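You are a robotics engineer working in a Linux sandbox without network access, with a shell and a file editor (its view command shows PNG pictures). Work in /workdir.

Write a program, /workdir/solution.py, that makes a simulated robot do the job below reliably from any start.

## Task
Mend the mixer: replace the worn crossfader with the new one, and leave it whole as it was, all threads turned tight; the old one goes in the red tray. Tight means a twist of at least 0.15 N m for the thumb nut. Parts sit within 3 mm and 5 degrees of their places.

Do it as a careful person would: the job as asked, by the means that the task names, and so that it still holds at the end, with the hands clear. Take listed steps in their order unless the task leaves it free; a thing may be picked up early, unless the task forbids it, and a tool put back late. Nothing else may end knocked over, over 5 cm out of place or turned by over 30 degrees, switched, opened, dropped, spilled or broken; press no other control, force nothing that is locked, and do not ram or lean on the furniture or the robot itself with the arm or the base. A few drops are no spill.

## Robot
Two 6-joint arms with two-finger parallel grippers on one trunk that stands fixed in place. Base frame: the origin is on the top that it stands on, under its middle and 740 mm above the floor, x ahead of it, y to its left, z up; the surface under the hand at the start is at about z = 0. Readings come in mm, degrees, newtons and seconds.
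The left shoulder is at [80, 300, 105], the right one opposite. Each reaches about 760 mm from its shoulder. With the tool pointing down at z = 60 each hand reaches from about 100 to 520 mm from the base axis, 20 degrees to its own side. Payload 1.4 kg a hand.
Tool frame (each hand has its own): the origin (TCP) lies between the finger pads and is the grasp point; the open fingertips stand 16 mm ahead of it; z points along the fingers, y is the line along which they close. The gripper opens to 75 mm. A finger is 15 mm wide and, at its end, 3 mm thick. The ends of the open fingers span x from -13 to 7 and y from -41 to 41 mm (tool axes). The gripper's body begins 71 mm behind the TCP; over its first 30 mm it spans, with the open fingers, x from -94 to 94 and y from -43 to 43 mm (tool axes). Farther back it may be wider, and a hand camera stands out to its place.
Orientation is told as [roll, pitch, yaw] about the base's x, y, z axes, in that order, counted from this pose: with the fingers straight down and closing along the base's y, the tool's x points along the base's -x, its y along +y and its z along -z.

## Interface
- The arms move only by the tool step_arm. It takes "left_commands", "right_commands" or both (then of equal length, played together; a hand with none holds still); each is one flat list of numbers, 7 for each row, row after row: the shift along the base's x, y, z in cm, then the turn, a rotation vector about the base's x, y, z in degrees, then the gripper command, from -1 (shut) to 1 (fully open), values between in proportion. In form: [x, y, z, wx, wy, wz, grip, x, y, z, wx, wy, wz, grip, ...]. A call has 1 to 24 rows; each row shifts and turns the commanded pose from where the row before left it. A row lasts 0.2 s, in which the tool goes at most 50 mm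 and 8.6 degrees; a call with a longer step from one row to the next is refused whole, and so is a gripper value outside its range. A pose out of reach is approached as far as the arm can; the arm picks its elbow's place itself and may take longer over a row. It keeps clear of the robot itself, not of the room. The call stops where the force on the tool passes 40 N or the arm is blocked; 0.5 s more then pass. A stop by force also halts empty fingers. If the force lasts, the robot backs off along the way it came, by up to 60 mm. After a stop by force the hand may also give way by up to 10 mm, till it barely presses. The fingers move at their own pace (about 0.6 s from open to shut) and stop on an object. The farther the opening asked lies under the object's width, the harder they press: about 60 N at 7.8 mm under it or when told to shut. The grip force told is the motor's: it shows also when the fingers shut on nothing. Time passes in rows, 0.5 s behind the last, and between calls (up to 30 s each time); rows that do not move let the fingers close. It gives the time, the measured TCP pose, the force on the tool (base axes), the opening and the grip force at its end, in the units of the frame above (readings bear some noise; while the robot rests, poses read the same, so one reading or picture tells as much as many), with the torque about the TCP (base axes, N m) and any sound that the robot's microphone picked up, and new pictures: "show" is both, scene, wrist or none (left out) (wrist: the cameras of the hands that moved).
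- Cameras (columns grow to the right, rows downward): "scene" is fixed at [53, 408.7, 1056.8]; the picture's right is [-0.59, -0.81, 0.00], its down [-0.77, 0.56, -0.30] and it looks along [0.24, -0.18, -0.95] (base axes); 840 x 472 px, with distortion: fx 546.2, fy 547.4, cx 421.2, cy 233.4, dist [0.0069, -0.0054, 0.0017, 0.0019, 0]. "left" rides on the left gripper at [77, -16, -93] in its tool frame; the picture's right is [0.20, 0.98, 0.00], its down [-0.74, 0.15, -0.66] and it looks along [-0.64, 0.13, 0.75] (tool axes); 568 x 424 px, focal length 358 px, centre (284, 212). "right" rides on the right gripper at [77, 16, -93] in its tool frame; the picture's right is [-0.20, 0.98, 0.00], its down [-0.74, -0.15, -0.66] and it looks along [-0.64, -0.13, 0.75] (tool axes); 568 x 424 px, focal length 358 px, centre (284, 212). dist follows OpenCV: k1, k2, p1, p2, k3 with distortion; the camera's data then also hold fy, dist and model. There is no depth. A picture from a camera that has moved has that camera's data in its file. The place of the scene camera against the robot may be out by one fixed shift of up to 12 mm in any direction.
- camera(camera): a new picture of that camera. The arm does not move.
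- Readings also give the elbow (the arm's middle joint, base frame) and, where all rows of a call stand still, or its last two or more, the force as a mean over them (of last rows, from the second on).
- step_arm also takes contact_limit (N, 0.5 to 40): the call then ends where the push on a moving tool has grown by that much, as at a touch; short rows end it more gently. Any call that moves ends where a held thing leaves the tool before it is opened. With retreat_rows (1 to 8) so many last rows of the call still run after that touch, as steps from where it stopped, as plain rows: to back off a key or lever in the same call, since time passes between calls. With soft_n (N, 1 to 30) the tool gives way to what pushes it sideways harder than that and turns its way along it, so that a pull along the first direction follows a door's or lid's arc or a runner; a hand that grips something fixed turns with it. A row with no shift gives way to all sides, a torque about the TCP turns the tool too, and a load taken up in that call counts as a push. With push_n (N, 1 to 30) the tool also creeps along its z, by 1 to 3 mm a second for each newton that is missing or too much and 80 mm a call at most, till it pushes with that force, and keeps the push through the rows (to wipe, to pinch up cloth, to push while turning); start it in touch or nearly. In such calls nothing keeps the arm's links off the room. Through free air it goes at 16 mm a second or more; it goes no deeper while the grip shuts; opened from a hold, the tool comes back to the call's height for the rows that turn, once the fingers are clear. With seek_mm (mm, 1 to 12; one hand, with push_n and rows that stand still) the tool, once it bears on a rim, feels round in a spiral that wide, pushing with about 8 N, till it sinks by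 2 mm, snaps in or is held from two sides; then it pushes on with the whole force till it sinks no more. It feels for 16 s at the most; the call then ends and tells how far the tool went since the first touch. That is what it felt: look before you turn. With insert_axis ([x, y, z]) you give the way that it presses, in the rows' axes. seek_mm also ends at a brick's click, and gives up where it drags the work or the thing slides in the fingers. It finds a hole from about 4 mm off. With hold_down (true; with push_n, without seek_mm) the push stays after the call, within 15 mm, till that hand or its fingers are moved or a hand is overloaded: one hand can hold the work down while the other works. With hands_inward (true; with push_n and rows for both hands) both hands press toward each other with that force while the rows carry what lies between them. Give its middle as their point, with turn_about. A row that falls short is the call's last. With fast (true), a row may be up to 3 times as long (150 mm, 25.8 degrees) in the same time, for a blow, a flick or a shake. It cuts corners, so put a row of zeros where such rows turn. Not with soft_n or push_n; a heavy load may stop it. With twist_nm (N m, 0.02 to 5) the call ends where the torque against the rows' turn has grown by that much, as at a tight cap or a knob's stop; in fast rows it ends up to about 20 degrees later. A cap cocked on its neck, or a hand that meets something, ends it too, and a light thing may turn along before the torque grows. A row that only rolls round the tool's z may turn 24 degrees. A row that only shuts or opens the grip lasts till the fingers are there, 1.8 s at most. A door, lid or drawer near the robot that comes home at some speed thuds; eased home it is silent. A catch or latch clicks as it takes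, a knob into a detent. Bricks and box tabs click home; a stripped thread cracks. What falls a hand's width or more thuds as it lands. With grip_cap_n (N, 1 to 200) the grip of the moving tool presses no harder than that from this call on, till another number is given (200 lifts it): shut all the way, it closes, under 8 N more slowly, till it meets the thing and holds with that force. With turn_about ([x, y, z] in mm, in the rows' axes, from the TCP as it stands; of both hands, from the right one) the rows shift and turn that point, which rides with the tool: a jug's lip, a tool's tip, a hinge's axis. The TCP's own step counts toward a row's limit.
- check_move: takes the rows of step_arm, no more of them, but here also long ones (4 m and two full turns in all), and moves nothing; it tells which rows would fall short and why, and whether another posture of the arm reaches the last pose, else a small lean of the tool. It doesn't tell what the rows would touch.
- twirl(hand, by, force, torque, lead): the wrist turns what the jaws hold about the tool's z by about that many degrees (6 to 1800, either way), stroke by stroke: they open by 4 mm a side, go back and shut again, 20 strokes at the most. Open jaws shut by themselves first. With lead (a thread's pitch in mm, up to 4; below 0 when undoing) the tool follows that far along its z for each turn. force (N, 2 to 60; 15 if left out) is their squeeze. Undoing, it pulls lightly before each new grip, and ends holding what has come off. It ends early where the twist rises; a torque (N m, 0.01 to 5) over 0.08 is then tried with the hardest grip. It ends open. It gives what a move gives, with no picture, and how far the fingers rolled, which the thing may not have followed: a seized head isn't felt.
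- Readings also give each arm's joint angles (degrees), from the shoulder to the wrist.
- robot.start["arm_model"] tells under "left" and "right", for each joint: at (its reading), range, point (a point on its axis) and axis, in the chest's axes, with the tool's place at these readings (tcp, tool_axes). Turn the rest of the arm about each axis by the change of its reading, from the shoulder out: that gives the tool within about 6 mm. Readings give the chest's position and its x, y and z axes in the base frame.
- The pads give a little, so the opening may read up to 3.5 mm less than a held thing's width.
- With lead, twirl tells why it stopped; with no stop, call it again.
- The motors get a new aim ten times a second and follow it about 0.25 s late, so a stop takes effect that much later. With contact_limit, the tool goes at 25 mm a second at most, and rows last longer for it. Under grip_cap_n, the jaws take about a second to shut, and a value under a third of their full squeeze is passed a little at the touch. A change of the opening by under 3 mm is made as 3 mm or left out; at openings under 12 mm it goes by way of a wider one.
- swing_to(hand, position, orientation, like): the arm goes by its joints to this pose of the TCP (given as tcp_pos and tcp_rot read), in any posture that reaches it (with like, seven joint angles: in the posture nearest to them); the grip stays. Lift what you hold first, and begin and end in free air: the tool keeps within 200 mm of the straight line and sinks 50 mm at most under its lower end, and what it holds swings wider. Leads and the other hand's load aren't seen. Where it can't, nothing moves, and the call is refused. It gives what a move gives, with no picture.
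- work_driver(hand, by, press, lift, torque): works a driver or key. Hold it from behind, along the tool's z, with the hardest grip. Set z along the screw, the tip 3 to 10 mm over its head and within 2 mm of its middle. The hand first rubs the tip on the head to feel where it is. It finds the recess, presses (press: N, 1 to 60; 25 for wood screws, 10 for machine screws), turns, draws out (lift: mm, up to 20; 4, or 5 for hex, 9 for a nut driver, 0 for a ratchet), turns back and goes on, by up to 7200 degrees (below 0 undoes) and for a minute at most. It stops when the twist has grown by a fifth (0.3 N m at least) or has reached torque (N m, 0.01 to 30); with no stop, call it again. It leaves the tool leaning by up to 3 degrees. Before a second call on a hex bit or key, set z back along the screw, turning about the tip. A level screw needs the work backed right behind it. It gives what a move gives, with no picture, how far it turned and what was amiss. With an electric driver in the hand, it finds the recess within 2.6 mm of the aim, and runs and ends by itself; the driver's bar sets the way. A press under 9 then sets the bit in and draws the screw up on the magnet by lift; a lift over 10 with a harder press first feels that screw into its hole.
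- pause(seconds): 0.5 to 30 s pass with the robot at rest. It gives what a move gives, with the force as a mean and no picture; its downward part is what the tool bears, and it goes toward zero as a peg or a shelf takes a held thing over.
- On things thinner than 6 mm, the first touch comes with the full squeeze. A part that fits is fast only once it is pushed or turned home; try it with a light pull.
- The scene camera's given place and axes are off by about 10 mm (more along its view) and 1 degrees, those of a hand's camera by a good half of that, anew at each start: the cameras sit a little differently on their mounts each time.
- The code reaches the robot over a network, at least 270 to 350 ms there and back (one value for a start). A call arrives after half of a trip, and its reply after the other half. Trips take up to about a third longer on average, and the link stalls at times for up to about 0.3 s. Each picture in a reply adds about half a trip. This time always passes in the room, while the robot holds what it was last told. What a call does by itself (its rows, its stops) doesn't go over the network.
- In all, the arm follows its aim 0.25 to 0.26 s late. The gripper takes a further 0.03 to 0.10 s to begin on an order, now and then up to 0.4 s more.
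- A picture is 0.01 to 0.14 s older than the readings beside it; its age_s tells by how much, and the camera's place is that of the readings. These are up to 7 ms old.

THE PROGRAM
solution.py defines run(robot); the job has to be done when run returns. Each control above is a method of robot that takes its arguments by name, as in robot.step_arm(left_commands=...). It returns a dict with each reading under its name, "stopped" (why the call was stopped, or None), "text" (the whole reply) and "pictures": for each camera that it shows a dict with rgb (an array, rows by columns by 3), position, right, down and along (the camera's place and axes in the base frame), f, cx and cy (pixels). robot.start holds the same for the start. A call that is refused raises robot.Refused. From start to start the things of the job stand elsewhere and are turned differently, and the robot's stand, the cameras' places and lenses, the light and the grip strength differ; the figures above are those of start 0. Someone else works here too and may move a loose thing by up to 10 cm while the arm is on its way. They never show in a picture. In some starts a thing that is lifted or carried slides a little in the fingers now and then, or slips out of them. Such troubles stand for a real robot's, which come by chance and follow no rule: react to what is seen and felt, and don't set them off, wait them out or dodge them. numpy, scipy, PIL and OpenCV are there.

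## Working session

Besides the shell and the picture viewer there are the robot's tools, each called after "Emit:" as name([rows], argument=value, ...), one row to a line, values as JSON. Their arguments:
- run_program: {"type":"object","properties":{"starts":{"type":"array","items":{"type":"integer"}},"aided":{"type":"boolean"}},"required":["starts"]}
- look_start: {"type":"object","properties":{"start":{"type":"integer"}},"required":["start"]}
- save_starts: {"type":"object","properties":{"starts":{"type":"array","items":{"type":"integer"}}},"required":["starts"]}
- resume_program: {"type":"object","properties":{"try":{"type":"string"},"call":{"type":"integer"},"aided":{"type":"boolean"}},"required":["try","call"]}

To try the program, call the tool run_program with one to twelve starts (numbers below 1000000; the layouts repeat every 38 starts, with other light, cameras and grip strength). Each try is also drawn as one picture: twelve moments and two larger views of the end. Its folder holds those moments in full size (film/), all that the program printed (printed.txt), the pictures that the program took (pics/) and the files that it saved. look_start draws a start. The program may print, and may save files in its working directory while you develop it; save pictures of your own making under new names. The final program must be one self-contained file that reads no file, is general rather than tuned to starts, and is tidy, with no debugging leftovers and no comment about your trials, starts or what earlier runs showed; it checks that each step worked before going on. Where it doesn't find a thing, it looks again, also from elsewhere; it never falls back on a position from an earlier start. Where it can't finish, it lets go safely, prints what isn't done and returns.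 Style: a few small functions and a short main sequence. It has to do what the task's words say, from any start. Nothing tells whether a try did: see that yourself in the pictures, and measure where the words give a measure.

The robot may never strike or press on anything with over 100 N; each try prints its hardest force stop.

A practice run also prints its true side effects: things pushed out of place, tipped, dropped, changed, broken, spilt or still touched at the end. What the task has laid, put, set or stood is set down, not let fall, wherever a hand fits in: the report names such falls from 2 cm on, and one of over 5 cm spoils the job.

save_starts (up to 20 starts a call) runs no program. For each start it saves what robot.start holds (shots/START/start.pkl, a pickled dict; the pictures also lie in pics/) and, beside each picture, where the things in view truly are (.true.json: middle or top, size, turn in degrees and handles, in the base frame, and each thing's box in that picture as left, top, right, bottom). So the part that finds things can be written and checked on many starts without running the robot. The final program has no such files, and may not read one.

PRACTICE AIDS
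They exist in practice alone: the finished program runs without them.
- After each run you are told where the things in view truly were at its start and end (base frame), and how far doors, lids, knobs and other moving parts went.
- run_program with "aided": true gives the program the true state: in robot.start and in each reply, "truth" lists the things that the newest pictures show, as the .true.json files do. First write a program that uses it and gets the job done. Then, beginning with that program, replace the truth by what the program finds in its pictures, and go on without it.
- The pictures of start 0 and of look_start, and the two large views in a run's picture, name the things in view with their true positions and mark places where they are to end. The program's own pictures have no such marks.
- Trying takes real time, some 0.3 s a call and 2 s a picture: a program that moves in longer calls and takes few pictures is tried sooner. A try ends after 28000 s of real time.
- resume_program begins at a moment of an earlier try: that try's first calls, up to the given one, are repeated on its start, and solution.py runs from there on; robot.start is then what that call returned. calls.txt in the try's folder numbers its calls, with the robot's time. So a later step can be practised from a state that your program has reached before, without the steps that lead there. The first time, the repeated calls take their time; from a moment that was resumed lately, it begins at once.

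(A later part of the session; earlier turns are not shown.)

```bash
cd /workdir && cat src/10_geometry.py src/20_shapes.py src/30_vision.py
```

```text
"""Replace the crossfader of a scratch mixer with one arm, guided by its hand camera.

Lengths are in mm and angles in degrees. Poses are 4 x 4 matrices in the frame of the arm's
readings. These are only good locally, so every part is measured again right where it is handled.
"""
from collections import Counter, namedtuple
from functools import cached_property

import cv2
import numpy as np
from scipy.spatial.transform import Rotation

inv = np.linalg.inv
norm = np.linalg.norm


class Trouble(Exception):
    """A step did not work out."""


# ---------------------------------------------------------------- poses

def pose(x=0.0, y=0.0, z=0.0, roll=0.0, pitch=0.0, yaw=0.0):
    matrix = np.eye(4)
    matrix[:3, :3] = Rotation.from_euler("xyz", [roll, pitch, yaw], degrees=True).as_matrix()
    matrix[:3, 3] = x, y, z
    return matrix


def to_pose(twist):
    """The pose for a shift and a rotation vector."""
    matrix = np.eye(4)
    matrix[:3, :3] = cv2.Rodrigues(np.radians(twist[3:]))[0]
    matrix[:3, 3] = twist[:3]
    return matrix


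def to_twist(matrix):
    return np.r_[matrix[:3, 3], Rotation.from_matrix(matrix[:3, :3]).as_rotvec(degrees=True)]


def step_between(a, b):
    """Shift and turn, in the base's axes, that lead from one pose to another."""
    return np.r_[b[:3, 3] - a[:3, 3], to_twist(b @ inv(a))[3:]]


def stepped(a, step):
    b = to_pose(np.r_[0, 0, 0, step[3:]]) @ a
    b[:3, 3] = a[:3, 3] + step[:3]
    return b


def apply(matrix, points):
    """Points moved by a pose, or by each of a stack of poses."""
    shift = matrix[..., None, :3, 3] if matrix.ndim > 2 else matrix[:3, 3]
    return np.asarray(points, float) @ np.swapaxes(matrix[..., :3, :3], -1, -2) + shift


def heading(matrix):
    return np.degrees(np.arctan2(matrix[1, 0], matrix[0, 0]))


def angle_between(a, b):
    return np.degrees(np.arccos(np.clip(a @ b, -1, 1)))


DOWN = pose(pitch=180)


# ---------------------------------------------------------------- what the things look like

MAT, BOARD, RED, BLUE, BEIGE = (90, 135, 100), (30, 100, 55), (205, 45, 40), (60, 110, 205), (195, 185, 170)
BLACK, FINGER, PANEL, CASE, SLOT = (30, 30, 32), (40, 40, 40), (48, 48, 55), (50, 55, 60), (65, 63, 60)
DECK, SILVER, WHITE = (140, 140, 150), (190, 190, 198), (225, 225, 225)


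class Shape:
    """Flat coloured faces, and thin dark lines printed on them."""

    def __init__(self, faces=(), lines=()):
        self.faces, self.lines = list(faces), list(lines)

    def __add__(self, other):
        return Shape(self.faces + other.faces, self.lines + other.lines)

    def at(self, place):
        faces = [(apply(place, corners), place[:3, :3] @ normal, colour) for corners, normal, colour in self.faces]
        return Shape(faces, [apply(place, line) for line in self.lines])

    def shaded(self, place, light=0.6):
        """The shape as it looks in light from above."""
        return Shape([(corners, normal, colour if place[2, :3] @ normal > 0.6 else tuple(light * np.array(colour)))
                      for corners, normal, colour in self.faces], self.lines)

    def outline(self, eye):
        """The edges that part two colours as seen from this point, and which of them are lines."""
        edges = Counter()
        for corners, normal, colour in self.faces:
            if normal @ (eye - corners[0]) > 0:
                keys = list(map(tuple, corners.round(4).tolist()))
                edges.update((min(a, b), max(a, b), colour) for a, b in zip(keys, keys[1:] + keys[:1]))
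        ends = list(dict.fromkeys(key[:2] for key, count in edges.items() if count == 1))
        return np.array(ends + self.lines), np.arange(len(ends) + len(self.lines)) >= len(ends)


def face(corners, colour):
    """A face whose corners run anticlockwise as seen from outside."""
    corners = np.array(corners, float)
    normal = np.cross(corners, np.roll(corners, -1, 0)).sum(0)
    return Shape([(corners, normal / norm(normal), colour)])


def oblong(x, y, z, length, width):
    return np.array([(x + i * length / 2, y + j * width / 2, z) for i, j in ((-1, -1), (1, -1), (1, 1), (-1, 1))])


def circle(x, y, z, diameter, corners=20):
    angles = np.arange(corners) * 2 * np.pi / corners
    return np.c_[np.cos(angles), np.sin(angles), 0 * angles] * diameter / 2 + (x, y, z)


def walls(rings, colour):
    return total(face([low[k - 1], low[k], high[k], high[k - 1]], colour)
                 for low, high in zip(rings, rings[1:]) for k in range(len(low)))


def solid(rings, colour, top=None):
    """A body lofted through rings of corners, from the lowest up."""
    return walls(rings, colour) + face(rings[0][::-1], colour) + face(rings[-1], top or colour)


def block(x, y, low, high, length, width, colour, top=None):
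    return solid([oblong(x, y, z, length, width) for z in (low, high)], colour, top)


def peg(x, y, low, high, diameter, colour, top=None, corners=20):
    return solid([circle(x, y, z, diameter, corners) for z in (low, high)], colour, top)


def total(shapes):
    return sum(shapes, Shape())


def fingers(gap):
    """The fingers and the front of the gripper's body, in the tool's frame."""
    sections = ((-66, -78.4, 3.9, 25.2), (-52.4, -66.5, 3.2, 25.2), (-10.4, -29.7, 1.1, 7.5), (16, -6.5, -0.2, 2.75))
    shape = Shape()
    for side in (1, -1):
        rings = [np.array([(back, inner, z), (6.8, inner, z), (6.8, outer, z), (back, outer, z)])
                 for z, back, inner, outer in sections]
        shape += solid([((ring + (0, gap / 2, 0)) * (1, side, 1))[::side] for ring in rings], FINGER)
    return shape


def case_shape():
    """The bare mixer: x runs across it, y to its rear."""
    rim, well, floor = oblong(0, -75, 58, 220, 150), oblong(0, -107, 58, 124, 72), oblong(0, -107, 33.3, 124, 72)
    shape = walls([oblong(0, -75, 5, 220, 150), rim], CASE) + walls([rim, well], DECK) + walls([well, floor], CASE)
    shape += face(floor, BOARD) + block(0, 75, 5, 59.7, 220.4, 150, CASE, PANEL)
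    for side in (-1, 1):
        shape += face(oblong(side * 36, -38, 58.05, 3, 52), SLOT) + block(side * 44.25, -107, 34.5, 47, 3, 27.6, WHITE)
        shape += total(block(side * 38.05, y, 34.5, 47, 9.4, 3, WHITE) for y in (-119.3, -94.7))
        for k, colour in enumerate([SILVER] * 3 + [RED]):
            knob = [circle(side * 52.1, 35.5 + 31 * k, z, diameter, 12) for z, diameter in ((61, 15), (75.4, 10.8))]
            shape += solid(knob, PANEL, colour)
        for k, colour in enumerate([(30, 90, 40)] * 5 + [(110, 90, 20)] * 2 + [(110, 25, 25)] * 2):
            shape += face(oblong(side * 6.5, 30 + 10 * k, 59.8, 6.6, 5.9), colour)
    return shape


def plate_shape():
    shape = block(0, 0, 0, 3, 218, 147, SILVER) + face(oblong(0, -32, 3.05, 58, 5), SLOT)
    marks = np.arange(-4, 5) * 6.25
    shape += Shape(lines=[np.array([(x, -38, 3.05), (x, -48.5, 3.05)]) for x in marks])
    for side in (-1, 1):
        shape += block(side * 94.3, 27.6, 3, 19.9, 10.8, 63.7, BLACK)
        shape += face(oblong(side * 36, 36.8, 3.05, 5.1, 56), SLOT) + face(oblong(side * 85, -47, 3.05, 8, 8), SLOT)
        shape += Shape(lines=[np.array([(side * 36 + k * x, 36.85 + y, 3.05) for x in (5.5, 16.5)])
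                              for y in marks for k in (-1, 1)])
    return shape


def cap_shape(colour):
    return block(0, 0, 0.3, 17.8, 23.4, 13.4, colour) + face(oblong(0, 0, 18.1, 21.5, 2.5), WHITE)


def nut_shape():
    return peg(0, 0, 3, 16, 23.4, BLACK, corners=24)


def fader_shape(colour):
    body = block(0, 0, 0, 2, 83.6, 19.6, BOARD) + block(0, 0, 2, 21.7, 83.6, 19.6, colour)
    return body + face(oblong(0, 0, 21.75, 54, 3), SLOT) + block(0, 0, 21.7, 38, 7.8, 2, SILVER)


def tray_shape():
    rim = circle(0, 0, 25, 20, 12) @ pose(yaw=-15)[:3, :3]
    rim[:, :2] += np.sign(rim[:, :2]) * (65, 45)
    return solid([rim * (0.93, 0.9, 0), rim], RED)


PALM = block(-30, 0, -100, -66, 96, 110, FINGER)


# ---------------------------------------------------------------- fitting shapes to pictures

TINTS = (RED, BLUE, MAT, SILVER, BLACK)


class View:
    """A picture with the pose of its camera and the parts of the robot that show in it."""

    def __init__(self, picture, camera=None, hand=()):
        self.rgb, self.hand = picture["rgb"].astype(np.float32), list(hand)
        self.lens = np.array([picture["f"], picture.get("fy", picture["f"])])
        self.centre = np.array([picture["cx"], picture["cy"]]) - 0.5
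        self.matrix = np.r_[np.c_[np.diag(self.lens), self.centre], [(0, 0, 1)]]
        if picture.get("dist") is not None:
            self.rgb = cv2.undistort(self.rgb, self.matrix, np.asarray(picture["dist"], float))
        self.size = np.array(self.rgb.shape[1::-1])
        self.smooth = cv2.GaussianBlur(self.rgb, (0, 0), 0.7)
        self.camera = camera_pose(picture) if camera is None else camera

    def project(self, points):
        """Pixels of points that are given in the camera's frame."""
        return points[..., :2] / np.maximum(points[..., 2:], 1) * self.lens + self.centre

    def pixels(self, points):
        return self.project(apply(inv(self.camera), points))

    def inside(self, pixels, margin=0):
        return ((pixels >= margin) & (pixels <= self.size - 1 - margin)).all(-1)

    def overhead(self, image, corner, cell, count):
        """An image of this view, laid onto a square grid that starts at a pose."""
        plane = (inv(self.camera) @ corner)[:3, [0, 1, 3]] * (cell, cell, 1)
        return cv2.warpPerspective(image, self.matrix @ plane, (count, count), flags=cv2.WARP_INVERSE_MAP)

    @cached_property
    def tints(self):
        soft = cv2.GaussianBlur(self.rgb, (0, 0), 1.2) + 4
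        green = (soft[..., 1] > 1.15 * soft[..., 0]) & (soft[..., 1] > 1.08 * soft[..., 2]) & (soft[..., 1] > 50)
        return tints_of(soft * MAT / np.median(soft[green], 0) if green.mean() > 0.03 else soft)

    def votes(self, tint, others):
        """1 where the picture has this tint, -1 where it has not, 0 where a known thing is in the way."""
        hidden = cv2.dilate((render(self, self.hand + others)[2] >= 0).astype(np.uint8), np.ones((5, 5)))
        return np.where(self.tints == TINTS.index(tint), 1, -1).astype(np.float32) * (1 - hidden)


def tints_of(rgb):
    r, g, b = np.moveaxis(rgb, -1, 0)
    red, blue = r > 1.7 * np.maximum(g, b), (b > 1.3 * g) & (b > 1.7 * r) & (b > 70)
    green = (g > 1.25 * r) & (g > 1.13 * b) & (g < 2.4 * r) & (g > 35)
    return np.select([red, blue, green, g > 95], range(4), 4)


def camera_pose(picture):
    matrix = np.eye(4)
    axes = np.column_stack([picture["right"], picture["down"], picture["along"]])
    matrix[:3, :3] = Rotation.from_matrix(axes).as_matrix()
    matrix[:3, 3] = picture["position"]
    return matrix


def sample(image, pixels):
    grid = pixels.reshape(len(pixels), -1, 2).astype(np.float32)
    values = cv2.remap(image, grid, None, cv2.INTER_LINEAR, borderMode=cv2.BORDER_REPLICATE)
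    return values.reshape(pixels.shape[:-1] + image.shape[2:])


def clip_near(corners, near=15):
    """The part of a polygon that lies in front of the camera."""
    if corners[:, 2].min() >= near:
        return corners
    kept = []
    for a, b in zip(corners, np.roll(corners, -1, 0)):
        if a[2] >= near:
            kept.append(a)
        if (a[2] >= near) != (b[2] >= near):
            kept.append(a + (b - a) * (near - a[2]) / (b[2] - a[2]))
    return np.array(kept)


def render(view, things):
    """Flat colours, inverse depth and the index of the thing seen, for (shape, pose) pairs."""
    width, height = view.size
    colours = np.full((height, width, 3), MAT, np.float32)
    nearness = np.zeros((height, width), np.float32)
    owner = np.full((height, width), -1, np.int8)
    us, vs = ((np.arange(n, dtype=np.float32) - c) / f for n, c, f in zip(view.size, view.centre, view.lens))
    for index, (shape, place) in enumerate(things):
        local = inv(view.camera) @ place
        for corners, normal, colour in shape.faces:
            corners, normal = apply(local, corners), local[:3, :3] @ normal
            distance = normal @ corners[0]
            if distance > -0.1 or corners[:, 2].max() < 16:
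                continue
            outline = view.project(clip_near(corners))
            u0, v0 = np.clip(outline.min(0), 0, view.size).astype(int)
            u1, v1 = np.clip(outline.max(0) + 2, 0, view.size).astype(int)
            if u0 >= u1 or v0 >= v1:
                continue
            mask = np.zeros((v1 - v0, u1 - u0), np.uint8)
            cv2.fillPoly(mask, [((outline - (u0, v0)) * 16).round().astype(np.int32)], 1, shift=4)
            a, b, c = normal / distance
            near = np.minimum(a * us[u0:u1] + b * vs[v0:v1, None] + c, 1 / max(corners[:, 2].min(), 15))
            box = np.s_[v0:v1, u0:u1]
            won = (mask > 0) & (near > nearness[box])
            colours[box][won], nearness[box][won], owner[box][won] = colour, near[won], index
    return colours, nearness, owner


class Edges:
    """Points on those edges of a shape that should show in a view, with the contrast across them."""

    def __init__(self, view, shape, place, others=(), spacing=5):
        local, shape = inv(view.camera) @ place, shape.shaded(place)
        self.ends, thin = shape.outline(inv(local)[:3, 3])
        spans = norm(np.diff(view.project(apply(local, self.ends)), axis=1)[:, 0], axis=1)
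        counts = np.clip((spans / spacing).round(), 1, 70).astype(int)
        which = np.repeat(np.arange(len(counts)), counts)
        share = np.concatenate([(np.arange(n) + 0.5) / n for n in counts])[:, None]
        self.ends, self.thin, self.share = self.ends[which], thin[which], share
        self.points = self.ends[:, 0] * (1 - share) + self.ends[:, 1] * share
        self.contrast = np.zeros_like(self.points)
        seen, pixels, normals = self.projected(view, local)
        colours, nearness, owner = render(view, [(shape, place), *others])
        sides = pixels[:, None] + normals[:, None] * np.array([-2.2, 0, 2.2])[:, None]
        u, v = np.clip(sides.round(), 0, view.size - 1).astype(int).T
        depth = 1 / np.maximum(nearness[v, u], 1e-5)
        self.contrast = np.where(self.thin[:, None], colours[v[1], u[1]], colours[v[2], u[2]] - colours[v[0], u[0]])
        covered = (owner[v, u] > 0) & (depth < seen[:, 2] - 2)
        strong = norm(self.contrast, axis=1) > np.where(self.thin, 150, 30)
        keep = (seen[:, 2] > 20) & view.inside(pixels, 3) & (depth[1] > seen[:, 2] * 0.98 - 1)
        keep &= ~covered.any(0) & (owner[v, u] == 0).any(0) & strong
        for name in ("ends", "thin", "share", "points", "contrast"):
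            setattr(self, name, getattr(self, name)[keep])
        self.contrast /= norm(self.contrast, axis=1, keepdims=True)

    def projected(self, view, local):
        """The points in the camera's frame, their pixels and the edges' normals in the picture."""
        seen = apply(local, self.points)
        pixels = view.project(seen)
        along = view.project(seen + 0.01 * (self.ends[:, 1] - self.ends[:, 0]) @ local[:3, :3].T) - pixels
        along /= norm(along, axis=1, keepdims=True) + 1e-12
        return seen, pixels, along[:, ::-1] * (-1, 1)

    def match(self, view, pixels, normals, reach):
        """How far across each edge the picture shows it, and how clearly (0 to 1)."""
        offsets = np.arange(-reach - 2, reach + 2.1, 0.5)
        across = pixels[:, None] + normals[:, None] * offsets[:, None]
        along = normals[:, None, ::-1] * (1.5, -1.5)
        colour = sum(sample(view.smooth, across + k * along) for k in (-1, 0, 1)) / 3
        profile = np.einsum("nkc,nc->nk", colour, self.contrast)
        rise = profile[:, 6:-2] - profile[:, 2:-6]
        dip = (profile[:, 8:] + profile[:, :-8] - 2 * profile[:, 4:-4]) * 0.7
        response = np.where(self.thin[:, None], dip, rise)
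        offsets = offsets[4:-4]
        middle = response[:, 1:-1]
        peaks = (middle >= response[:, :-2]) & (middle > response[:, 2:]) & (middle > 0)
        best = (peaks * np.abs(middle) * np.exp(-0.5 * (offsets[1:-1] / reach) ** 2)).argmax(1)
        rows = np.arange(len(best))
        left, top, right = (response[rows, best + k] for k in (0, 1, 2))
        found = offsets[best + 1] + np.clip(0.25 * (right - left) / (2 * top - left - right + 1e-6), -0.5, 0.5)
        return found, peaks[rows, best] * top ** 2 / (top ** 2 + 12 ** 2)

    def best_shifts(self, view, local, reach, count):
        """The shifts in the picture at which the edges fit best, with their scores."""
        _, pixels, normals = self.projected(view, local)
        chosen = np.flatnonzero(~self.thin)
        chosen = chosen[::len(chosen) // 250 + 1]
        steps = np.arange(-reach, reach + 1, 2.0)
        shifts = np.stack(np.meshgrid(steps, steps), -1).reshape(-1, 2)
        spots, across = pixels[chosen, None] + shifts, normals[chosen, None] * 2.5
        soft = cv2.GaussianBlur(view.rgb, (0, 0), 1.6)
        rise = np.einsum("nkc,nc->nk", sample(soft, spots + across) - sample(soft, spots - across), self.contrast[chosen])
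        score = (rise / (np.abs(rise) + 25) * view.inside(spots)).mean(0).reshape(len(steps), -1)
        peaks = np.flatnonzero(score >= cv2.dilate(score, np.ones((5, 5))))
        return [(score.flat[k], shifts[k]) for k in peaks[np.argsort(-score.flat[peaks])[:count]]]


def refine(view, edges, place, guess, spread, reaches):
    """Least squares on the edges, held toward a guess; gives the pose and the share that fits."""
    for reach in reaches:
        local = inv(view.camera) @ place
        seen, pixels, normals = edges.projected(view, local)
        offsets, clarity = edges.match(view, pixels, normals, reach)
        clarity = clarity * view.inside(pixels, 2)
        pull = normals * view.lens / seen[:, 2:]
        pull = np.c_[pull, -(pull * seen[:, :2]).sum(1) / seen[:, 2]] @ local[:3, :3]
        jacobian = np.c_[pull, np.radians(np.cross(edges.points, pull))]
        drift, step = to_twist(inv(guess) @ place), np.zeros(6)
        prior = 1 / np.square(spread)
        for scale in (reach / 2, reach / 3, reach / 4, reach / 4):
            weight = 0.5 * clarity / (1 + ((offsets - jacobian @ step) / scale) ** 2) ** 2
            weighted = jacobian.T * weight
            step = np.linalg.solve(weighted @ jacobian + np.diag(prior), weighted @ offsets - prior * drift)
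        place = place @ to_pose(step)
    return place, np.mean(clarity * np.exp(-0.5 * ((offsets - jacobian @ step) / 0.9) ** 2))


def fit(view, shape, guess, spread, others=(), search=0, spacing=5):
    """The pose of a shape near a guess, and how well it fits (0 to 1).

    spread tells the guess's doubt along and about the shape's axes; search, in pixels, lets the
    shape be sought that far from where the guess shows it.
    """
    edges = Edges(view, shape, guess, others, spacing)
    if (~edges.thin).sum() < 8:
        return guess, 0.0
    local = inv(view.camera) @ guess
    middle = apply(local, edges.points).mean(0)
    shifts = [shift for _, shift in edges.best_shifts(view, local, search, 3)] if search else []
    trials = []
    for shift in [np.zeros(2), *shifts]:
        moved = pose(*(view.camera[:3, :3] @ np.r_[shift * middle[2] / view.lens, 0])) @ guess
        trials.append(refine(view, edges, moved, guess, spread, (8, 8, 6, 6, 4, 4, 3) if search else (5, 4, 3)))
    place = max(trials, key=lambda trial: trial[1])[0]
    edges = Edges(view, shape, place, others, spacing)
    if len(edges.points) < 8:
        return guess, 0.0
    return refine(view, edges, place, guess, spread, (4, 3, 2.5, 2.5))
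```

```bash
cd /workdir && cat src/40_arm.py src/50_things.py src/55_bench.py
```

```text
# ---------------------------------------------------------------- the arms

SHOULDER, UPPER_ARM, FOREARM, WRIST_LINK, HAND = (20, 0, 105), 264, 252.2, 75, (44, 0, 164)
SHAKE = np.array([-0.5, 0.5, -0.5, 1, -1, -1])
STILL = np.zeros(6)


class Arm:
    """An arm's reach, readings and moves. A posture lists its joints' angles from the base out."""

    def __init__(self, robot, side):
        self.robot, self.side, self.reply, self.opening, self.sounds = robot, side, robot.start, 75, ""
        foot = np.add(robot.start["arm_model"][side]["point"][0], robot.start["chest position"])
        self.base = pose(*foot[:2])
        self.inward = -np.sign(foot[1])
        swing = sorted((173 * self.inward, -148 * self.inward))
        self.limits = np.array([swing, (-88, 118), (10, 161), (-74, 101.5), (-88, 88), (-118, 118)]).T
        self.mount = inv(self.tool) @ camera_pose(robot.start["pictures"][side])

    def read(self, name):
        return self.reply[f"{self.side}_{name}"]

    @property
    def tool(self):
        return pose(*self.read("tcp_pos"), *self.read("tcp_rot")) @ DOWN

    def tool_at(self, posture):
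        swing, shoulder, elbow, wrist, sway, roll = posture
        return (self.base @ pose(yaw=swing) @ pose(*SHOULDER, pitch=shoulder) @ pose(z=UPPER_ARM, pitch=elbow)
                @ pose(z=FOREARM, pitch=wrist) @ pose(z=WRIST_LINK, roll=sway) @ pose(yaw=roll) @ pose(*HAND))

    def posture(self, tools):
        wrists = inv(self.base) @ np.asarray(tools) @ inv(pose(*HAND))
        x, y, z = np.moveaxis(wrists[..., :3, 3], -1, 0)
        swing = np.arctan2(y, x)
        cos, sin = np.cos(swing)[..., None], np.sin(swing)[..., None]
        outward = cos * wrists[..., 0, :3] + sin * wrists[..., 1, :3]
        across = cos * wrists[..., 1, :3] - sin * wrists[..., 0, :3]
        pitch = np.arctan2(outward[..., 2], wrists[..., 2, 2]) % (2 * np.pi)
        far = np.hypot(x, y) - SHOULDER[0] - WRIST_LINK * np.sin(pitch)
        high = z - SHOULDER[2] - WRIST_LINK * np.cos(pitch)
        elbow = np.arccos(np.clip((far ** 2 + high ** 2 - UPPER_ARM ** 2 - FOREARM ** 2) / (2 * UPPER_ARM * FOREARM), -1, 1))
        shoulder = np.arctan2(far, high) - np.arctan2(FOREARM * np.sin(elbow), UPPER_ARM + FOREARM * np.cos(elbow))
        sway, roll = np.arcsin(np.clip(-across[..., 2], -1, 1)), np.arctan2(across[..., 0], across[..., 1])
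        return np.degrees(np.stack([swing, shoulder, elbow, pitch - shoulder - elbow, sway, roll], -1))

    def slack(self, tools):
        """How many degrees the joints have to spare at these poses; below 0 they are out of reach."""
        posture = self.posture(tools)
        return np.minimum(posture - self.limits[0], self.limits[1] - posture).min(-1)

    def play(self, steps, look=False, **options):
        """Runs steps of shift and turn; tells whether they ran to their end."""
        for first in range(0, len(steps), 24):
            rows = [np.r_[step[:3] / 10, step[3:], self.opening / 37.5 - 1] for step in steps[first:first + 24]]
            show = "wrist" if look and first + 24 >= len(steps) else "none"
            self.reply = self.robot.step_arm(**{f"{self.side}_commands": np.ravel(rows).tolist()}, show=show, **options)
            self.sounds += str(self.reply.get("heard"))
            if self.reply["stopped"]:
                return False
        return True

    def run(self, steps, look=False, **options):
        if not self.play(steps, look, **options):
            raise Trouble(self.reply["stopped"])

    def follow(self, path, look=False, settle=False, pace=35):
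        """Moves through poses; settle ends with a fading shake, which takes the joints' friction out."""
        path = [self.tool, *path]
        steps = [row for a, b in zip(path, path[1:]) for row in split(step_between(a, b), pace)]
        if settle:
            shake = step_between(path[-1], self.tool_at(self.posture(path[-1]) + SHAKE))
            steps += [shake * change for change in np.diff(np.r_[0, np.linspace(1, 0, 9) * (-1) ** np.arange(9)])]
        self.run(steps + [STILL] * look, look)

    def rise(self, height, pace=6):
        """Moves the aim up or down; tells how far the tool followed."""
        before = self.tool[2, 3]
        self.run(split(np.r_[0, 0, height, 0, 0, 0], pace))
        return self.tool[2, 3] - before

    def set_opening(self, opening, **options):
        self.opening = min(opening, 75)
        self.play([STILL], **options)

    def swept(self, start, goal):
        """The poses on the way from one pose to another when all joints turn evenly."""
        first, last = self.posture([start, goal])
        count = int(np.abs(last - first).max() / 5) + 2
        return [self.tool_at(posture) for posture in np.linspace(first, last, count)[1:]]

    def bearing(self, point):
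        x, y, _ = apply(inv(self.base), point)
        return np.degrees(np.arctan2(y, x)), np.hypot(x, y)

    def lookout(self, swing, radius=120):
        """A high pose near the arm's foot, with the camera looking outward."""
        return self.base @ pose(yaw=np.clip(swing, *self.limits[:, 0] * 0.95)) @ pose(radius, 0, 150) @ DOWN

    def scan(self, swings):
        """The views from lookouts at these swings toward the other arm."""
        views = []
        for swing in swings:
            self.follow(self.swept(self.tool, self.lookout(swing * self.inward)), look=True)
            views.append(self.view())
        return views

    def view(self):
        if self.side not in self.reply["pictures"]:
            self.play([STILL], look=True)
        hand = fingers(self.read("finger_gap")) + PALM
        return View(self.reply["pictures"][self.side], self.tool @ self.mount, [(hand, self.tool)])

    def calibrate(self, views):
        """Corrects the camera's mount by the open fingers, which stand out in the mean of these views."""
        mean = View({**self.robot.start["pictures"][self.side], "rgb": np.mean([v.rgb for v in views], 0)}, self.mount)
        trials = [fit(mean, fingers(75), pose(4 * k, 0, -5 * k), (5, 5, 5, 0.3, 0.3, 0.3), search=30) for k in (-1, 0, 1)]
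        self.mount = inv(max(trials, key=lambda trial: trial[1])[0]) @ self.mount
        for view in views:
            view.camera = view.hand[0][1] @ self.mount


def split(step, pace):
    count = int(max(norm(step[:3]) / pace, norm(step[3:]) / 8)) + 1
    return [step / count] * count


# ---------------------------------------------------------------- the things of the job

Grip = namedtuple("Grip", "pose width lean")
UPRIGHT = pose()
LYING = pose(0, -11, 10, roll=-90)
HALF_TURNS, ANY_TURN = (0, 180), range(0, 360, 15)


def grips(tips, yaws, width, leans=(0, 10, -10, 20, -20, 30, -30), frame=UPRIGHT):
    """Grips with the fingertips at a point, leaning about the line along which they close."""
    return [Grip(frame @ pose(*tips, yaw=yaw) @ pose(pitch=lean) @ pose(z=16) @ DOWN, width, abs(lean))
            for yaw in yaws for lean in leans]


class Thing:
    """Something on the bench. Its frame lies in the middle of its foot.

    turns are those that leave it looking the same, rests the ways it can lie; seat is its place in
    the mixer, and entry the height over the seat at which it still hangs free.
    """
    shape = tint = seat = place = None
    grips, turns, rests, entry, sag, raised, least_score = (), HALF_TURNS, (UPRIGHT,), 0, 0, 0, 0.6

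    def __init__(self, name, size, **traits):
        self.name, self.size = name, np.array(size, float)
        vars(self).update(traits)

    def patch(self, rest):
        """The middle and the extent of what shows in the thing's tint when it rests that way."""
        return apply(rest, (0, 0, self.size[2] / 2)), np.abs(rest[:3, :3]) @ self.size

    @property
    def points(self):
        xs, ys = (np.linspace(-length / 2, length / 2, int(length / 30) + 2) for length in self.size[:2])
        return np.array([(x, y, z) for x in xs for y in ys for z in (0, self.size[2])])

    def distance(self, points):
        """How far these points lie outside the box around the thing."""
        beyond = np.abs(apply(inv(self.place @ pose(z=self.size[2] / 2)), points)) - self.size / 2
        return norm(np.maximum(beyond, 0), axis=-1) + np.minimum(beyond.max(-1), 0)


def cap(name, colour, seat):
    ways = grips((0, 0, 5), (0, 180), 13.5) + grips((0, 0, 5), (90, 270), 23.4)
    return Thing(name, (24, 14, 18), shape=cap_shape(colour), tint=colour, grips=ways, seat=seat, entry=13)


def nut(name, seat):
    ways = grips((0, 0, 6), ANY_TURN, 23.4)
    return Thing(name, (24, 24, 16), shape=nut_shape(), tint=BLACK, grips=ways, seat=seat, entry=19, turns=ANY_TURN)


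def crossfader(name, colour, tint):
    """Its grips: upright across its width, lying across its height, and lying by its lever."""
    ways = grips((0, 0, 9), HALF_TURNS, 19.1) + grips((0, 19.5, 7.5), [90], 7.8, [37], inv(LYING))
    ways += grips((16, 0, 5), [180], 21.4, frame=inv(LYING)) + grips((-16, 0, 5), [0], 21.4, frame=inv(LYING))
    return Thing(name, (84, 20, 22), shape=fader_shape(colour), tint=tint, grips=ways, seat=pose(0, -107, 35),
                 entry=16, rests=(UPRIGHT, LYING))


class Mixer(Thing):
    """The case with the parts that sit on it."""

    def __init__(self):
        super().__init__("mixer", (220, 300, 81), tint=SILVER, turns=[0], least_score=0.25, case=case_shape())
        ribs = grips((-94.3, 9, 6), (90, 270), 11.6) + grips((94.3, 9, 6), (90, 270), 11.6)
        self.plate = Thing("face plate", (218, 147, 20), shape=plate_shape(), tint=SILVER, grips=ribs, turns=[0],
                           seat=pose(0, -75, 58), entry=23, sag=10, least_score=0.25)
        self.caps = [cap("left cap", BLACK, pose(-36, -38, 63)), cap("right cap", BLACK, pose(36, -38, 63)),
                     cap("red cap", RED, pose(0, -107, 63, yaw=90))]
        self.nuts = [nut("left nut", pose(-85, -122, 61)), nut("right nut", pose(85, -122, 61))]
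        self.fader = crossfader("worn crossfader", BEIGE, SILVER)
        self.parts = [self.fader, self.plate, *self.nuts, *self.caps]

    @property
    def shape(self):
        hidden = self.parts[:1] if self.plate in self.parts else []
        return self.case + total(part.shape.at(pose(z=part.raised) @ part.seat) for part in self.parts if part not in hidden)

    def patch(self, rest):
        return self.plate.patch(self.plate.seat @ pose(z=-7))


# ---------------------------------------------------------------- finding things

def merit(view, shape, place, others):
    """The share of a shape's pixels that have the right tint; less where only a few of them show."""
    colours, _, owner = render(view, [(shape.shaded(place, 0), place), *view.hand, *others])
    colours, seen = colours[owner == 0], view.tints[owner == 0]
    right = np.where(colours.any(1), seen == tints_of(colours), seen != TINTS.index(MAT))
    return right.sum() / (len(right) + 100) * min(len(right) / 3000, 1) ** 0.15


def sightings(view, thing, others, middle, radius):
    """The poses at which a patch of the thing's tint and size shows best, with their scores."""
    votes = view.votes(thing.tint, others)
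    for rest in thing.rests:
        centre, extent = thing.patch(rest)
        cell = max(extent[:2].min() / 20, radius / 200)
        inner = (extent[:2] / cell / 2).round().astype(int) * 2 + 1
        outer = inner + 2 * (inner.min() // 4 + 1)
        peaks = []
        for yaw in range(0, 180, 6):
            corner = pose(*middle[:2], centre[2], yaw=yaw) @ pose(-radius, -radius)
            grid = view.overhead(votes, corner, cell, int(2 * radius / cell))
            inside, around = (cv2.boxFilter(grid, -1, box.tolist(), normalize=False) for box in (inner, outer))
            scores = inside / inner.prod() - 0.5 * (around - inside) / (outer.prod() - inner.prod())
            for _ in range(3):
                _, score, _, spot = cv2.minMaxLoc(scores)
                peaks.append((score, corner @ pose(*np.multiply(spot, cell))))
                cv2.circle(scores, spot, int(inner.max()), -1, -1)
        kept = []
        for score, place in sorted(peaks, key=lambda peak: -peak[0]):
            known = [norm((place - k)[:2, 3]) < 0.6 * extent.max() and abs(place[0, :2] @ k[0, :2]) > 0.7 for k in kept]
            if score > thing.least_score and len(kept) < 4 and not any(known):
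                kept.append(place)
                flips = [0] if 180 in thing.turns and rest is UPRIGHT else HALF_TURNS
                yield from ((score, place @ pose(yaw=flip) @ pose(*-centre) @ rest) for flip in flips)


def doubt(place, across, up, tilt, turn):
    """A spread along and about a thing's own axes, whichever of them points up."""
    upright = np.abs(place[2, :3])
    return np.r_[across + (up - across) * upright, tilt + (turn - tilt) * upright]


def find(views, thing, others=(), middle=(250, 0), radius=600):
    """The pose at which a thing is most surely seen in these views, or None."""
    shape, others = thing.shape, list(others)
    found = [(score, place, view) for view in views for score, place in sightings(view, thing, others, middle, radius)]
    trials = [(0.3, None)]
    for _, place, view in sorted(found, key=lambda entry: -entry[0])[:40]:
        for search in (24, 8):
            place, quality = fit(view, shape, place, doubt(place, 20, 7, 1.5, 7), view.hand + others, search)
            if quality < 0.25:
                break
        else:
            trials.append((quality * merit(view, shape, place, others), place))
    return max(trials, key=lambda trial: trial[0])[1]


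# ---------------------------------------------------------------- room on the bench

class Site(namedtuple("Site", "places bonus host")):
    """Places to choose from, in the frame of the thing that hosts them, if any."""

    @property
    def frame(self):
        return self.host.place if self.host else UPRIGHT


MAST = [Thing("mast", size, place=pose(-40, -15)) for size in ((100, 100, 70), (50, 50, 800))]


class Bench:
    """Where the mat is free, and how far points are from what is known or may be in the way."""
    CORNER, CELL, COUNT = np.array([-600, -900]), 5, 360

    def __init__(self, views, things, fixtures):
        self.things, self.fixtures = list(things), list(fixtures)
        known = [(thing.shape, thing.place) for thing in things]
        across, along = np.meshgrid(*[np.arange(self.COUNT) * self.CELL] * 2)
        self.cells = np.dstack([across + self.CORNER[0], along + self.CORNER[1], 0 * across])
        tally = np.zeros(across.shape)
        for view in views:
            ahead = apply(inv(view.camera), self.cells)[..., 2] > 0
            weight = 1 / (1 + (norm(self.cells[..., :2] - view.camera[:2, 3], axis=-1) / 250) ** 4) if view.hand else 0.2
            tally += ahead * weight * view.overhead(view.votes(MAT, known), pose(*self.CORNER), self.CELL, self.COUNT)
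        mat = cv2.medianBlur((tally > 0.05).astype(np.uint8), 3) > 0
        beside = self.room(self.cells[..., None, :])
        self.mat, self.open = self.depth(mat), self.depth(mat | (beside < 50) | ((beside < 150) & (tally > -0.05)))

    def depth(self, region):
        """How far each cell lies inside a region; below 0 outside it."""
        inside, outside = (cv2.distanceTransform(part.astype(np.uint8), cv2.DIST_L2, 5) for part in (region, ~region))
        return (inside - outside) * self.CELL

    def least(self, chart, points):
        cells = np.clip((points[..., :2] - self.CORNER) / self.CELL + 0.5, 0, self.COUNT - 1).astype(int)
        return chart[cells[..., 1], cells[..., 0]].min(-1)

    def room(self, points, skipped=()):
        return np.min([thing.distance(points).min(-1) for thing in self.things + self.fixtures if thing not in skipped], 0)

    def comfort(self, points, skipped=()):
        """Up to 25 for sets of points well clear of everything; below 0 where they may touch."""
        room = np.minimum(self.room(points, skipped) - 5, 25)
        return np.minimum(room, 5) + np.clip(room - 5, 0, 20) * 0.5 * (1 + np.clip(self.least(self.open, points) / 30, -1, 1))

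    def spots(self, thing, rest, base, near):
        """The places on the mat around an arm's base at which a thing would lie well."""
        cells = self.cells[::4, ::4][self.mat[::4, ::4] > thing.size.min() / 2 + 12]
        cells = cells[norm(cells - base[:3, 3], axis=1) < 480]
        places = np.tile([pose(yaw=yaw) @ rest for yaw in range(0, 360, 15)], (len(cells), 1, 1, 1))
        places[..., :3, 3] += cells[:, None]
        places = places.reshape(-1, 4, 4)
        points = apply(places, thing.points)
        margin = np.minimum(self.least(self.mat, points), self.room(points, [thing]) - 10)
        bonus = np.minimum(margin, 35) - 0.03 * norm(places[:, :2, 3] - near[:2], axis=1)
        return Site(places[margin > 10], bonus[margin > 10], None)
```

```bash
cd /workdir && cat src/60_hand.py
```

```text
# ---------------------------------------------------------------- taking and setting down

PLAY, HOVER, STROKE = 18, 60, 135


def hand_points(gap):
    """Points on the outside of the hand and wrist, in the tool's frame; the first four are its tips."""
    fingers_side = np.linspace([(x, gap / 2 + 3, 16) for x in (-6.5, 6.8)], [(x, gap / 2 + 25, -66) for x in (-78, 6.8)], 5)
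    body = [(x, 43, -71) for x in (-94, -47, 47, 94)] + [(100, 35, -115), (-85, 35, -170), (0, 35, -170), (-44, 35, -250)]
    side = np.r_[fingers_side.reshape(-1, 3), body]
    return np.stack([side, side * (1, -1, 1)], 1).reshape(-1, 3)


def levelled(thing):
    """A thing's place without the errors in its tilt and height."""
    up = thing.place[:3, np.abs(thing.place[2, :3]).argmax()]
    place = stepped(thing.place, np.r_[0, 0, 0, np.degrees(np.cross(up * np.sign(up[2]), (0, 0, 1)))])
    return pose(z=-apply(place, thing.points)[:, 2].min()) @ place


class Hand:
    """Plans grips and routes for one arm, measures things with its camera and knows what it holds."""

    def __init__(self, arm, bench, mixer):
        self.arm, self.bench, self.mixer = arm, bench, mixer
        self.held = self.grip = self.in_hand = None

    def place_of(self, thing):
        if thing is self.held:
            return self.arm.tool @ self.in_hand
        return self.mixer.place @ pose(z=thing.raised) @ thing.seat if thing in self.mixer.parts else thing.place

    def seats(self, thing):
        return Site(np.array([thing.seat @ pose(yaw=turn) for turn in thing.turns]), 0, self.mixer)

    def spots(self, thing, rest=UPRIGHT):
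        return self.bench.spots(thing, rest, self.arm.base, apply(self.mixer.place, (0, -75, 0)))

    def rate(self, thing, site, grip):
        """How well the hand can hold a thing with this grip at a site's places; -inf where it can't."""
        turns = np.linspace(0, -STROKE, 4) if site.host is self.mixer and thing in self.mixer.nuts else [0]
        places = levelled(site.host) @ site.places if site.host else site.places
        tools = np.array([places @ pose(yaw=turn) @ grip.pose for turn in turns])
        slack = [self.arm.slack(pose(z=lift) @ tools).min(0) for lift in (0, 45, 75)]
        reach = np.minimum(slack[0], slack[1]) - 2
        usable = (reach > 0) & (tools[0, :, 2, 2] < -0.66)
        points = apply(tools[:, usable], hand_points(grip.width + PLAY))
        comfort = self.bench.comfort(points, [thing, site.host]).min(0)
        comfort[points[..., 4:, 2].min((0, 2)) < 6] = -1
        scores = np.full(len(usable), -np.inf)
        scores[usable] = np.where(comfort > 0, comfort, -np.inf)
        scores += np.minimum(2 * reach, 20) + np.clip(slack[2], -5, 5) + site.bonus
        if site.host is self.mixer:
            scores -= 0.08 * norm(apply(tools, [(-130, 0, 0)])[..., 0, :2] - self.mixer.place[:2, 3], axis=-1).mean(0)
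        return scores

    def choose(self, thing, site):
        """The grip and the place of a site that suit each other best, or None."""
        if thing is self.held:
            ways = [(0, self.grip)]
        else:
            source = Site(thing.seat[None], 0, self.mixer) if thing in self.mixer.parts else Site(levelled(thing)[None], 0, None)
            ways = [(self.rate(thing, source, grip)[0] - 0.3 * grip.lean, grip) for grip in thing.grips]
        best, limit = (-np.inf, None), 50 + np.max(site.bonus, initial=-99)
        for score, grip in sorted(ways, key=lambda way: -way[0]):
            if score + limit > best[0] + 3 and len(site.places):
                scores = score + self.rate(thing, site, grip)
                best = max(best, (scores.max(), (grip, site.places[scores.argmax()])), key=lambda option: option[0])
        return best[1]

    def plan(self, thing, site):
        choice = self.choose(thing, site)
        if choice is None:
            raise Trouble(f"there is no way to move the {thing.name}")
        return choice

    def above(self, tool, height):
        """The pose that far over another, or as far over it as the arm reaches."""
        options = [pose(z=lift) @ tool for lift in np.arange(height, 0, -5)]
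        return next((option for option in options if self.arm.slack(option) > 2), tool)

    def climb(self, tool, points, height):
        """Two poses that lift the points over a height: straight up, then by the shoulder."""
        top = high = self.above(tool, height - apply(tool, points)[:, 2].min())
        for lift in range(2, 30, 2):
            if apply(high, points)[:, 2].min() < height - 2:
                high = self.arm.tool_at(self.arm.posture(top) - (0, lift, 0, 0, 0, 0))
        return [top, high]

    def travel(self, goal):
        """Goes to a pose over everything on the bench, and ends with a picture."""
        arm, points, routes = self.arm, hand_points(self.arm.opening), []
        if self.held:
            points = np.r_[points, apply(self.in_hand, self.held.points)]
        for height in (108, 145):
            first, last = self.climb(arm.tool, points, height), self.climb(goal, points, height)[::-1]
            swings = arm.posture([arm.tool, goal])[:, 0]
            for radius in (None, 230, 130):
                stops = first + [arm.lookout(swing, radius) for swing in swings if radius] + last
                path = [stops[0]] + [step for a, b in zip(stops, stops[1:]) for step in arm.swept(a, b)]
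                comfort = self.bench.comfort(apply(np.array(path), points))
                routes.append((comfort.min() + comfort.mean() - 0.1 * len(path), path))
        arm.follow(max(routes, key=lambda route: route[0])[1] + [goal], look=True, settle=True)

    def surroundings(self, skipped):
        things = [thing for thing in [*self.bench.things, self.held] if thing not in (None, skipped)]
        return [(thing.shape, self.place_of(thing)) for thing in things]

    def track(self, thing, spread=(3, 3, 1, 1.5), search=8):
        """Measures a loose thing, or the mixer around a part's seat, close to where it was."""
        subject, centre = (thing, UPRIGHT) if thing in self.bench.things else (self.mixer, thing.seat)
        view, guess, others = self.arm.view(), subject.place @ centre, self.surroundings(subject)
        shape = subject.shape.at(inv(centre))
        place, quality = fit(view, shape, guess, doubt(guess, *spread), view.hand + others, search)
        if quality * merit(view, shape, place, others) < 0.2:
            return False
        subject.place = place @ inv(centre)
        return True

    def locate(self, thing):
        """Finds a loose thing again, from here or else from elsewhere."""
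        old = thing.place
        for view in self.views_of(old[:3, 3]):
            place = find([view], thing, self.surroundings(thing), old[:2, 3], 180)
            if place is not None:
                thing.place = min((place @ pose(yaw=turn) for turn in thing.turns), key=lambda new: norm(new[:3, :3] - old[:3, :3]))
                return
        raise Trouble(f"the {thing.name} is not to be seen")

    def views_of(self, point):
        yield self.arm.view()
        self.arm.opening = self.arm.opening if self.held else 75
        swing, radius = self.arm.bearing(point)
        for nearer, aside in ((110, 0), (170, 60), (170, -60), (50, 70), (50, -70)):
            self.travel(self.arm.lookout(swing + np.degrees(aside / radius), np.clip(radius - nearer, 120, 290)))
            yield self.arm.view()

    def inspect(self):
        """Measures how the held thing sits in the fingers."""
        view, nominal = self.arm.view(), inv(self.grip.pose)
        others = view.hand + self.surroundings(self.held)
        place, quality = fit(view, self.held.shape.at(nominal), self.arm.tool, (3, 0.5, 3, 1.5, 4, 1), others, 16)
        if quality > 0.25:
            self.in_hand = inv(self.arm.tool) @ place @ nominal

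    def confirm(self, thing):
        """Measures a loose thing or a part's seat anew; tells whether it is about where it was."""
        subject = thing if thing in self.bench.things else self.mixer
        old, tool = subject.place, self.arm.tool
        if subject is thing or not self.track(thing, (15, 10, 3, 4), 40):
            self.locate(subject)
        change = step_between(old, subject.place)
        return norm(change[:2]) < 20 and norm(change[3:]) < 15 and norm(self.arm.tool - tool) < 2

    def approach(self, thing, site):
        """Brings the open hand over a thing that is to go to a site; gives the grip for it."""
        for _ in range(4):
            grip = self.plan(thing, site)[0]
            self.arm.opening = grip.width + PLAY
            self.travel(self.above(self.place_of(thing) @ grip.pose, HOVER))
            if self.confirm(thing):
                return grip
        raise Trouble(f"the {thing.name} is never where it was")

    def close_in(self, thing, grip, heights=(25, 0, 0, 0, 0)):
        """Brings the open fingers around a thing."""
        for height in heights:
            self.arm.follow([self.above(self.place_of(thing) @ grip, height)], look=True, settle=True, pace=12)
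            if not self.track(thing):
                raise Trouble(f"the {thing.name} is not where it was")
            miss = step_between(self.arm.tool, self.place_of(thing) @ grip)
            if norm(miss[:3]) < 1.3 and norm(miss[3:]) < 2:
                return
        if norm(miss[:3]) > 4:
            raise Trouble(f"the fingers do not get around the {thing.name}")

    def shut(self, thing, grip):
        self.arm.set_opening(0, grip_cap_n=200)
        self.grip = grip
        if not self.grips_it():
            raise Trouble(f"the fingers missed the {thing.name}")

    def grips_it(self):
        return self.arm.opening == 0 and abs(self.arm.read("finger_gap") - self.grip.width) < 2.5

    def hold(self, thing):
        (self.mixer.parts if thing in self.mixer.parts else self.bench.things).remove(thing)
        self.held, self.in_hand = thing, inv(self.grip.pose)

    def pick_up(self, thing, site):
        if thing is not self.held:
            grip = self.approach(thing, site)
            self.close_in(thing, grip.pose)
            self.shut(thing, grip)
            self.hold(thing)
            self.arm.follow([self.above(self.arm.tool, 45 + thing.sag)], pace=10)

    def push(self, step, most, done):
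        """Moves the aim up or down in steps till done(lag); gives how far the tool lags, or None."""
        start = self.arm.tool[2, 3]
        for aim in np.arange(step, np.sign(step) * (most + 1), step):
            self.arm.rise(step)
            lag = aim - (self.arm.tool[2, 3] - start)
            if done(abs(lag)):
                return lag
        self.arm.rise(-lag)
        return None

    def let_go(self, seated=False):
        """Opens the fingers, rises and takes a picture."""
        if self.held:
            self.held.place = self.place_of(self.held)
            (self.mixer.parts if seated else self.bench.things).append(self.held)
            self.held = None
        if self.arm.opening == 0:
            self.arm.set_opening(max(self.grip.width, self.arm.read("finger_gap")) + PLAY)
        self.arm.follow([self.above(self.arm.tool, 50)], look=True, pace=12)

    def carry(self, site):
        """Brings the held thing over the best of a site's places, and gives that place."""
        for _ in range(4):
            place, old = self.plan(self.held, site)[1], site.frame
            self.travel(self.above(old @ place @ inv(self.in_hand), 50))
            self.inspect()
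            if not site.host or self.held is self.mixer.plate or self.confirm(self.held if site.host is self.mixer else site.host):
                return place
        raise Trouble(f"the {site.host.name} is never where it was")

    def recover(self):
        """Gets clear after a step went wrong, and looks for what has left the fingers."""
        lost = self.held
        self.arm.play([STILL])
        if lost and self.grips_it():
            self.arm.follow([self.above(self.arm.tool, 30)], pace=8)
            return
        self.let_go()
        if lost:
            lost.place = levelled(lost)
            self.locate(lost)

    def set_down(self, site):
        thing, place = self.held, self.carry(site)
        self.arm.follow([self.above(site.frame @ place @ inv(self.in_hand), 18 + thing.sag)], settle=True, pace=12)
        lag = self.push(-5, 70, lambda lag: lag > 8 + thing.sag)
        if lag is None:
            raise Trouble(f"there is nothing under the {thing.name}")
        self.arm.rise(-lag - 3 - thing.sag)
        self.let_go()
        if not self.track(thing, (4, 3, 2, 4), 20):
            self.locate(thing)
```

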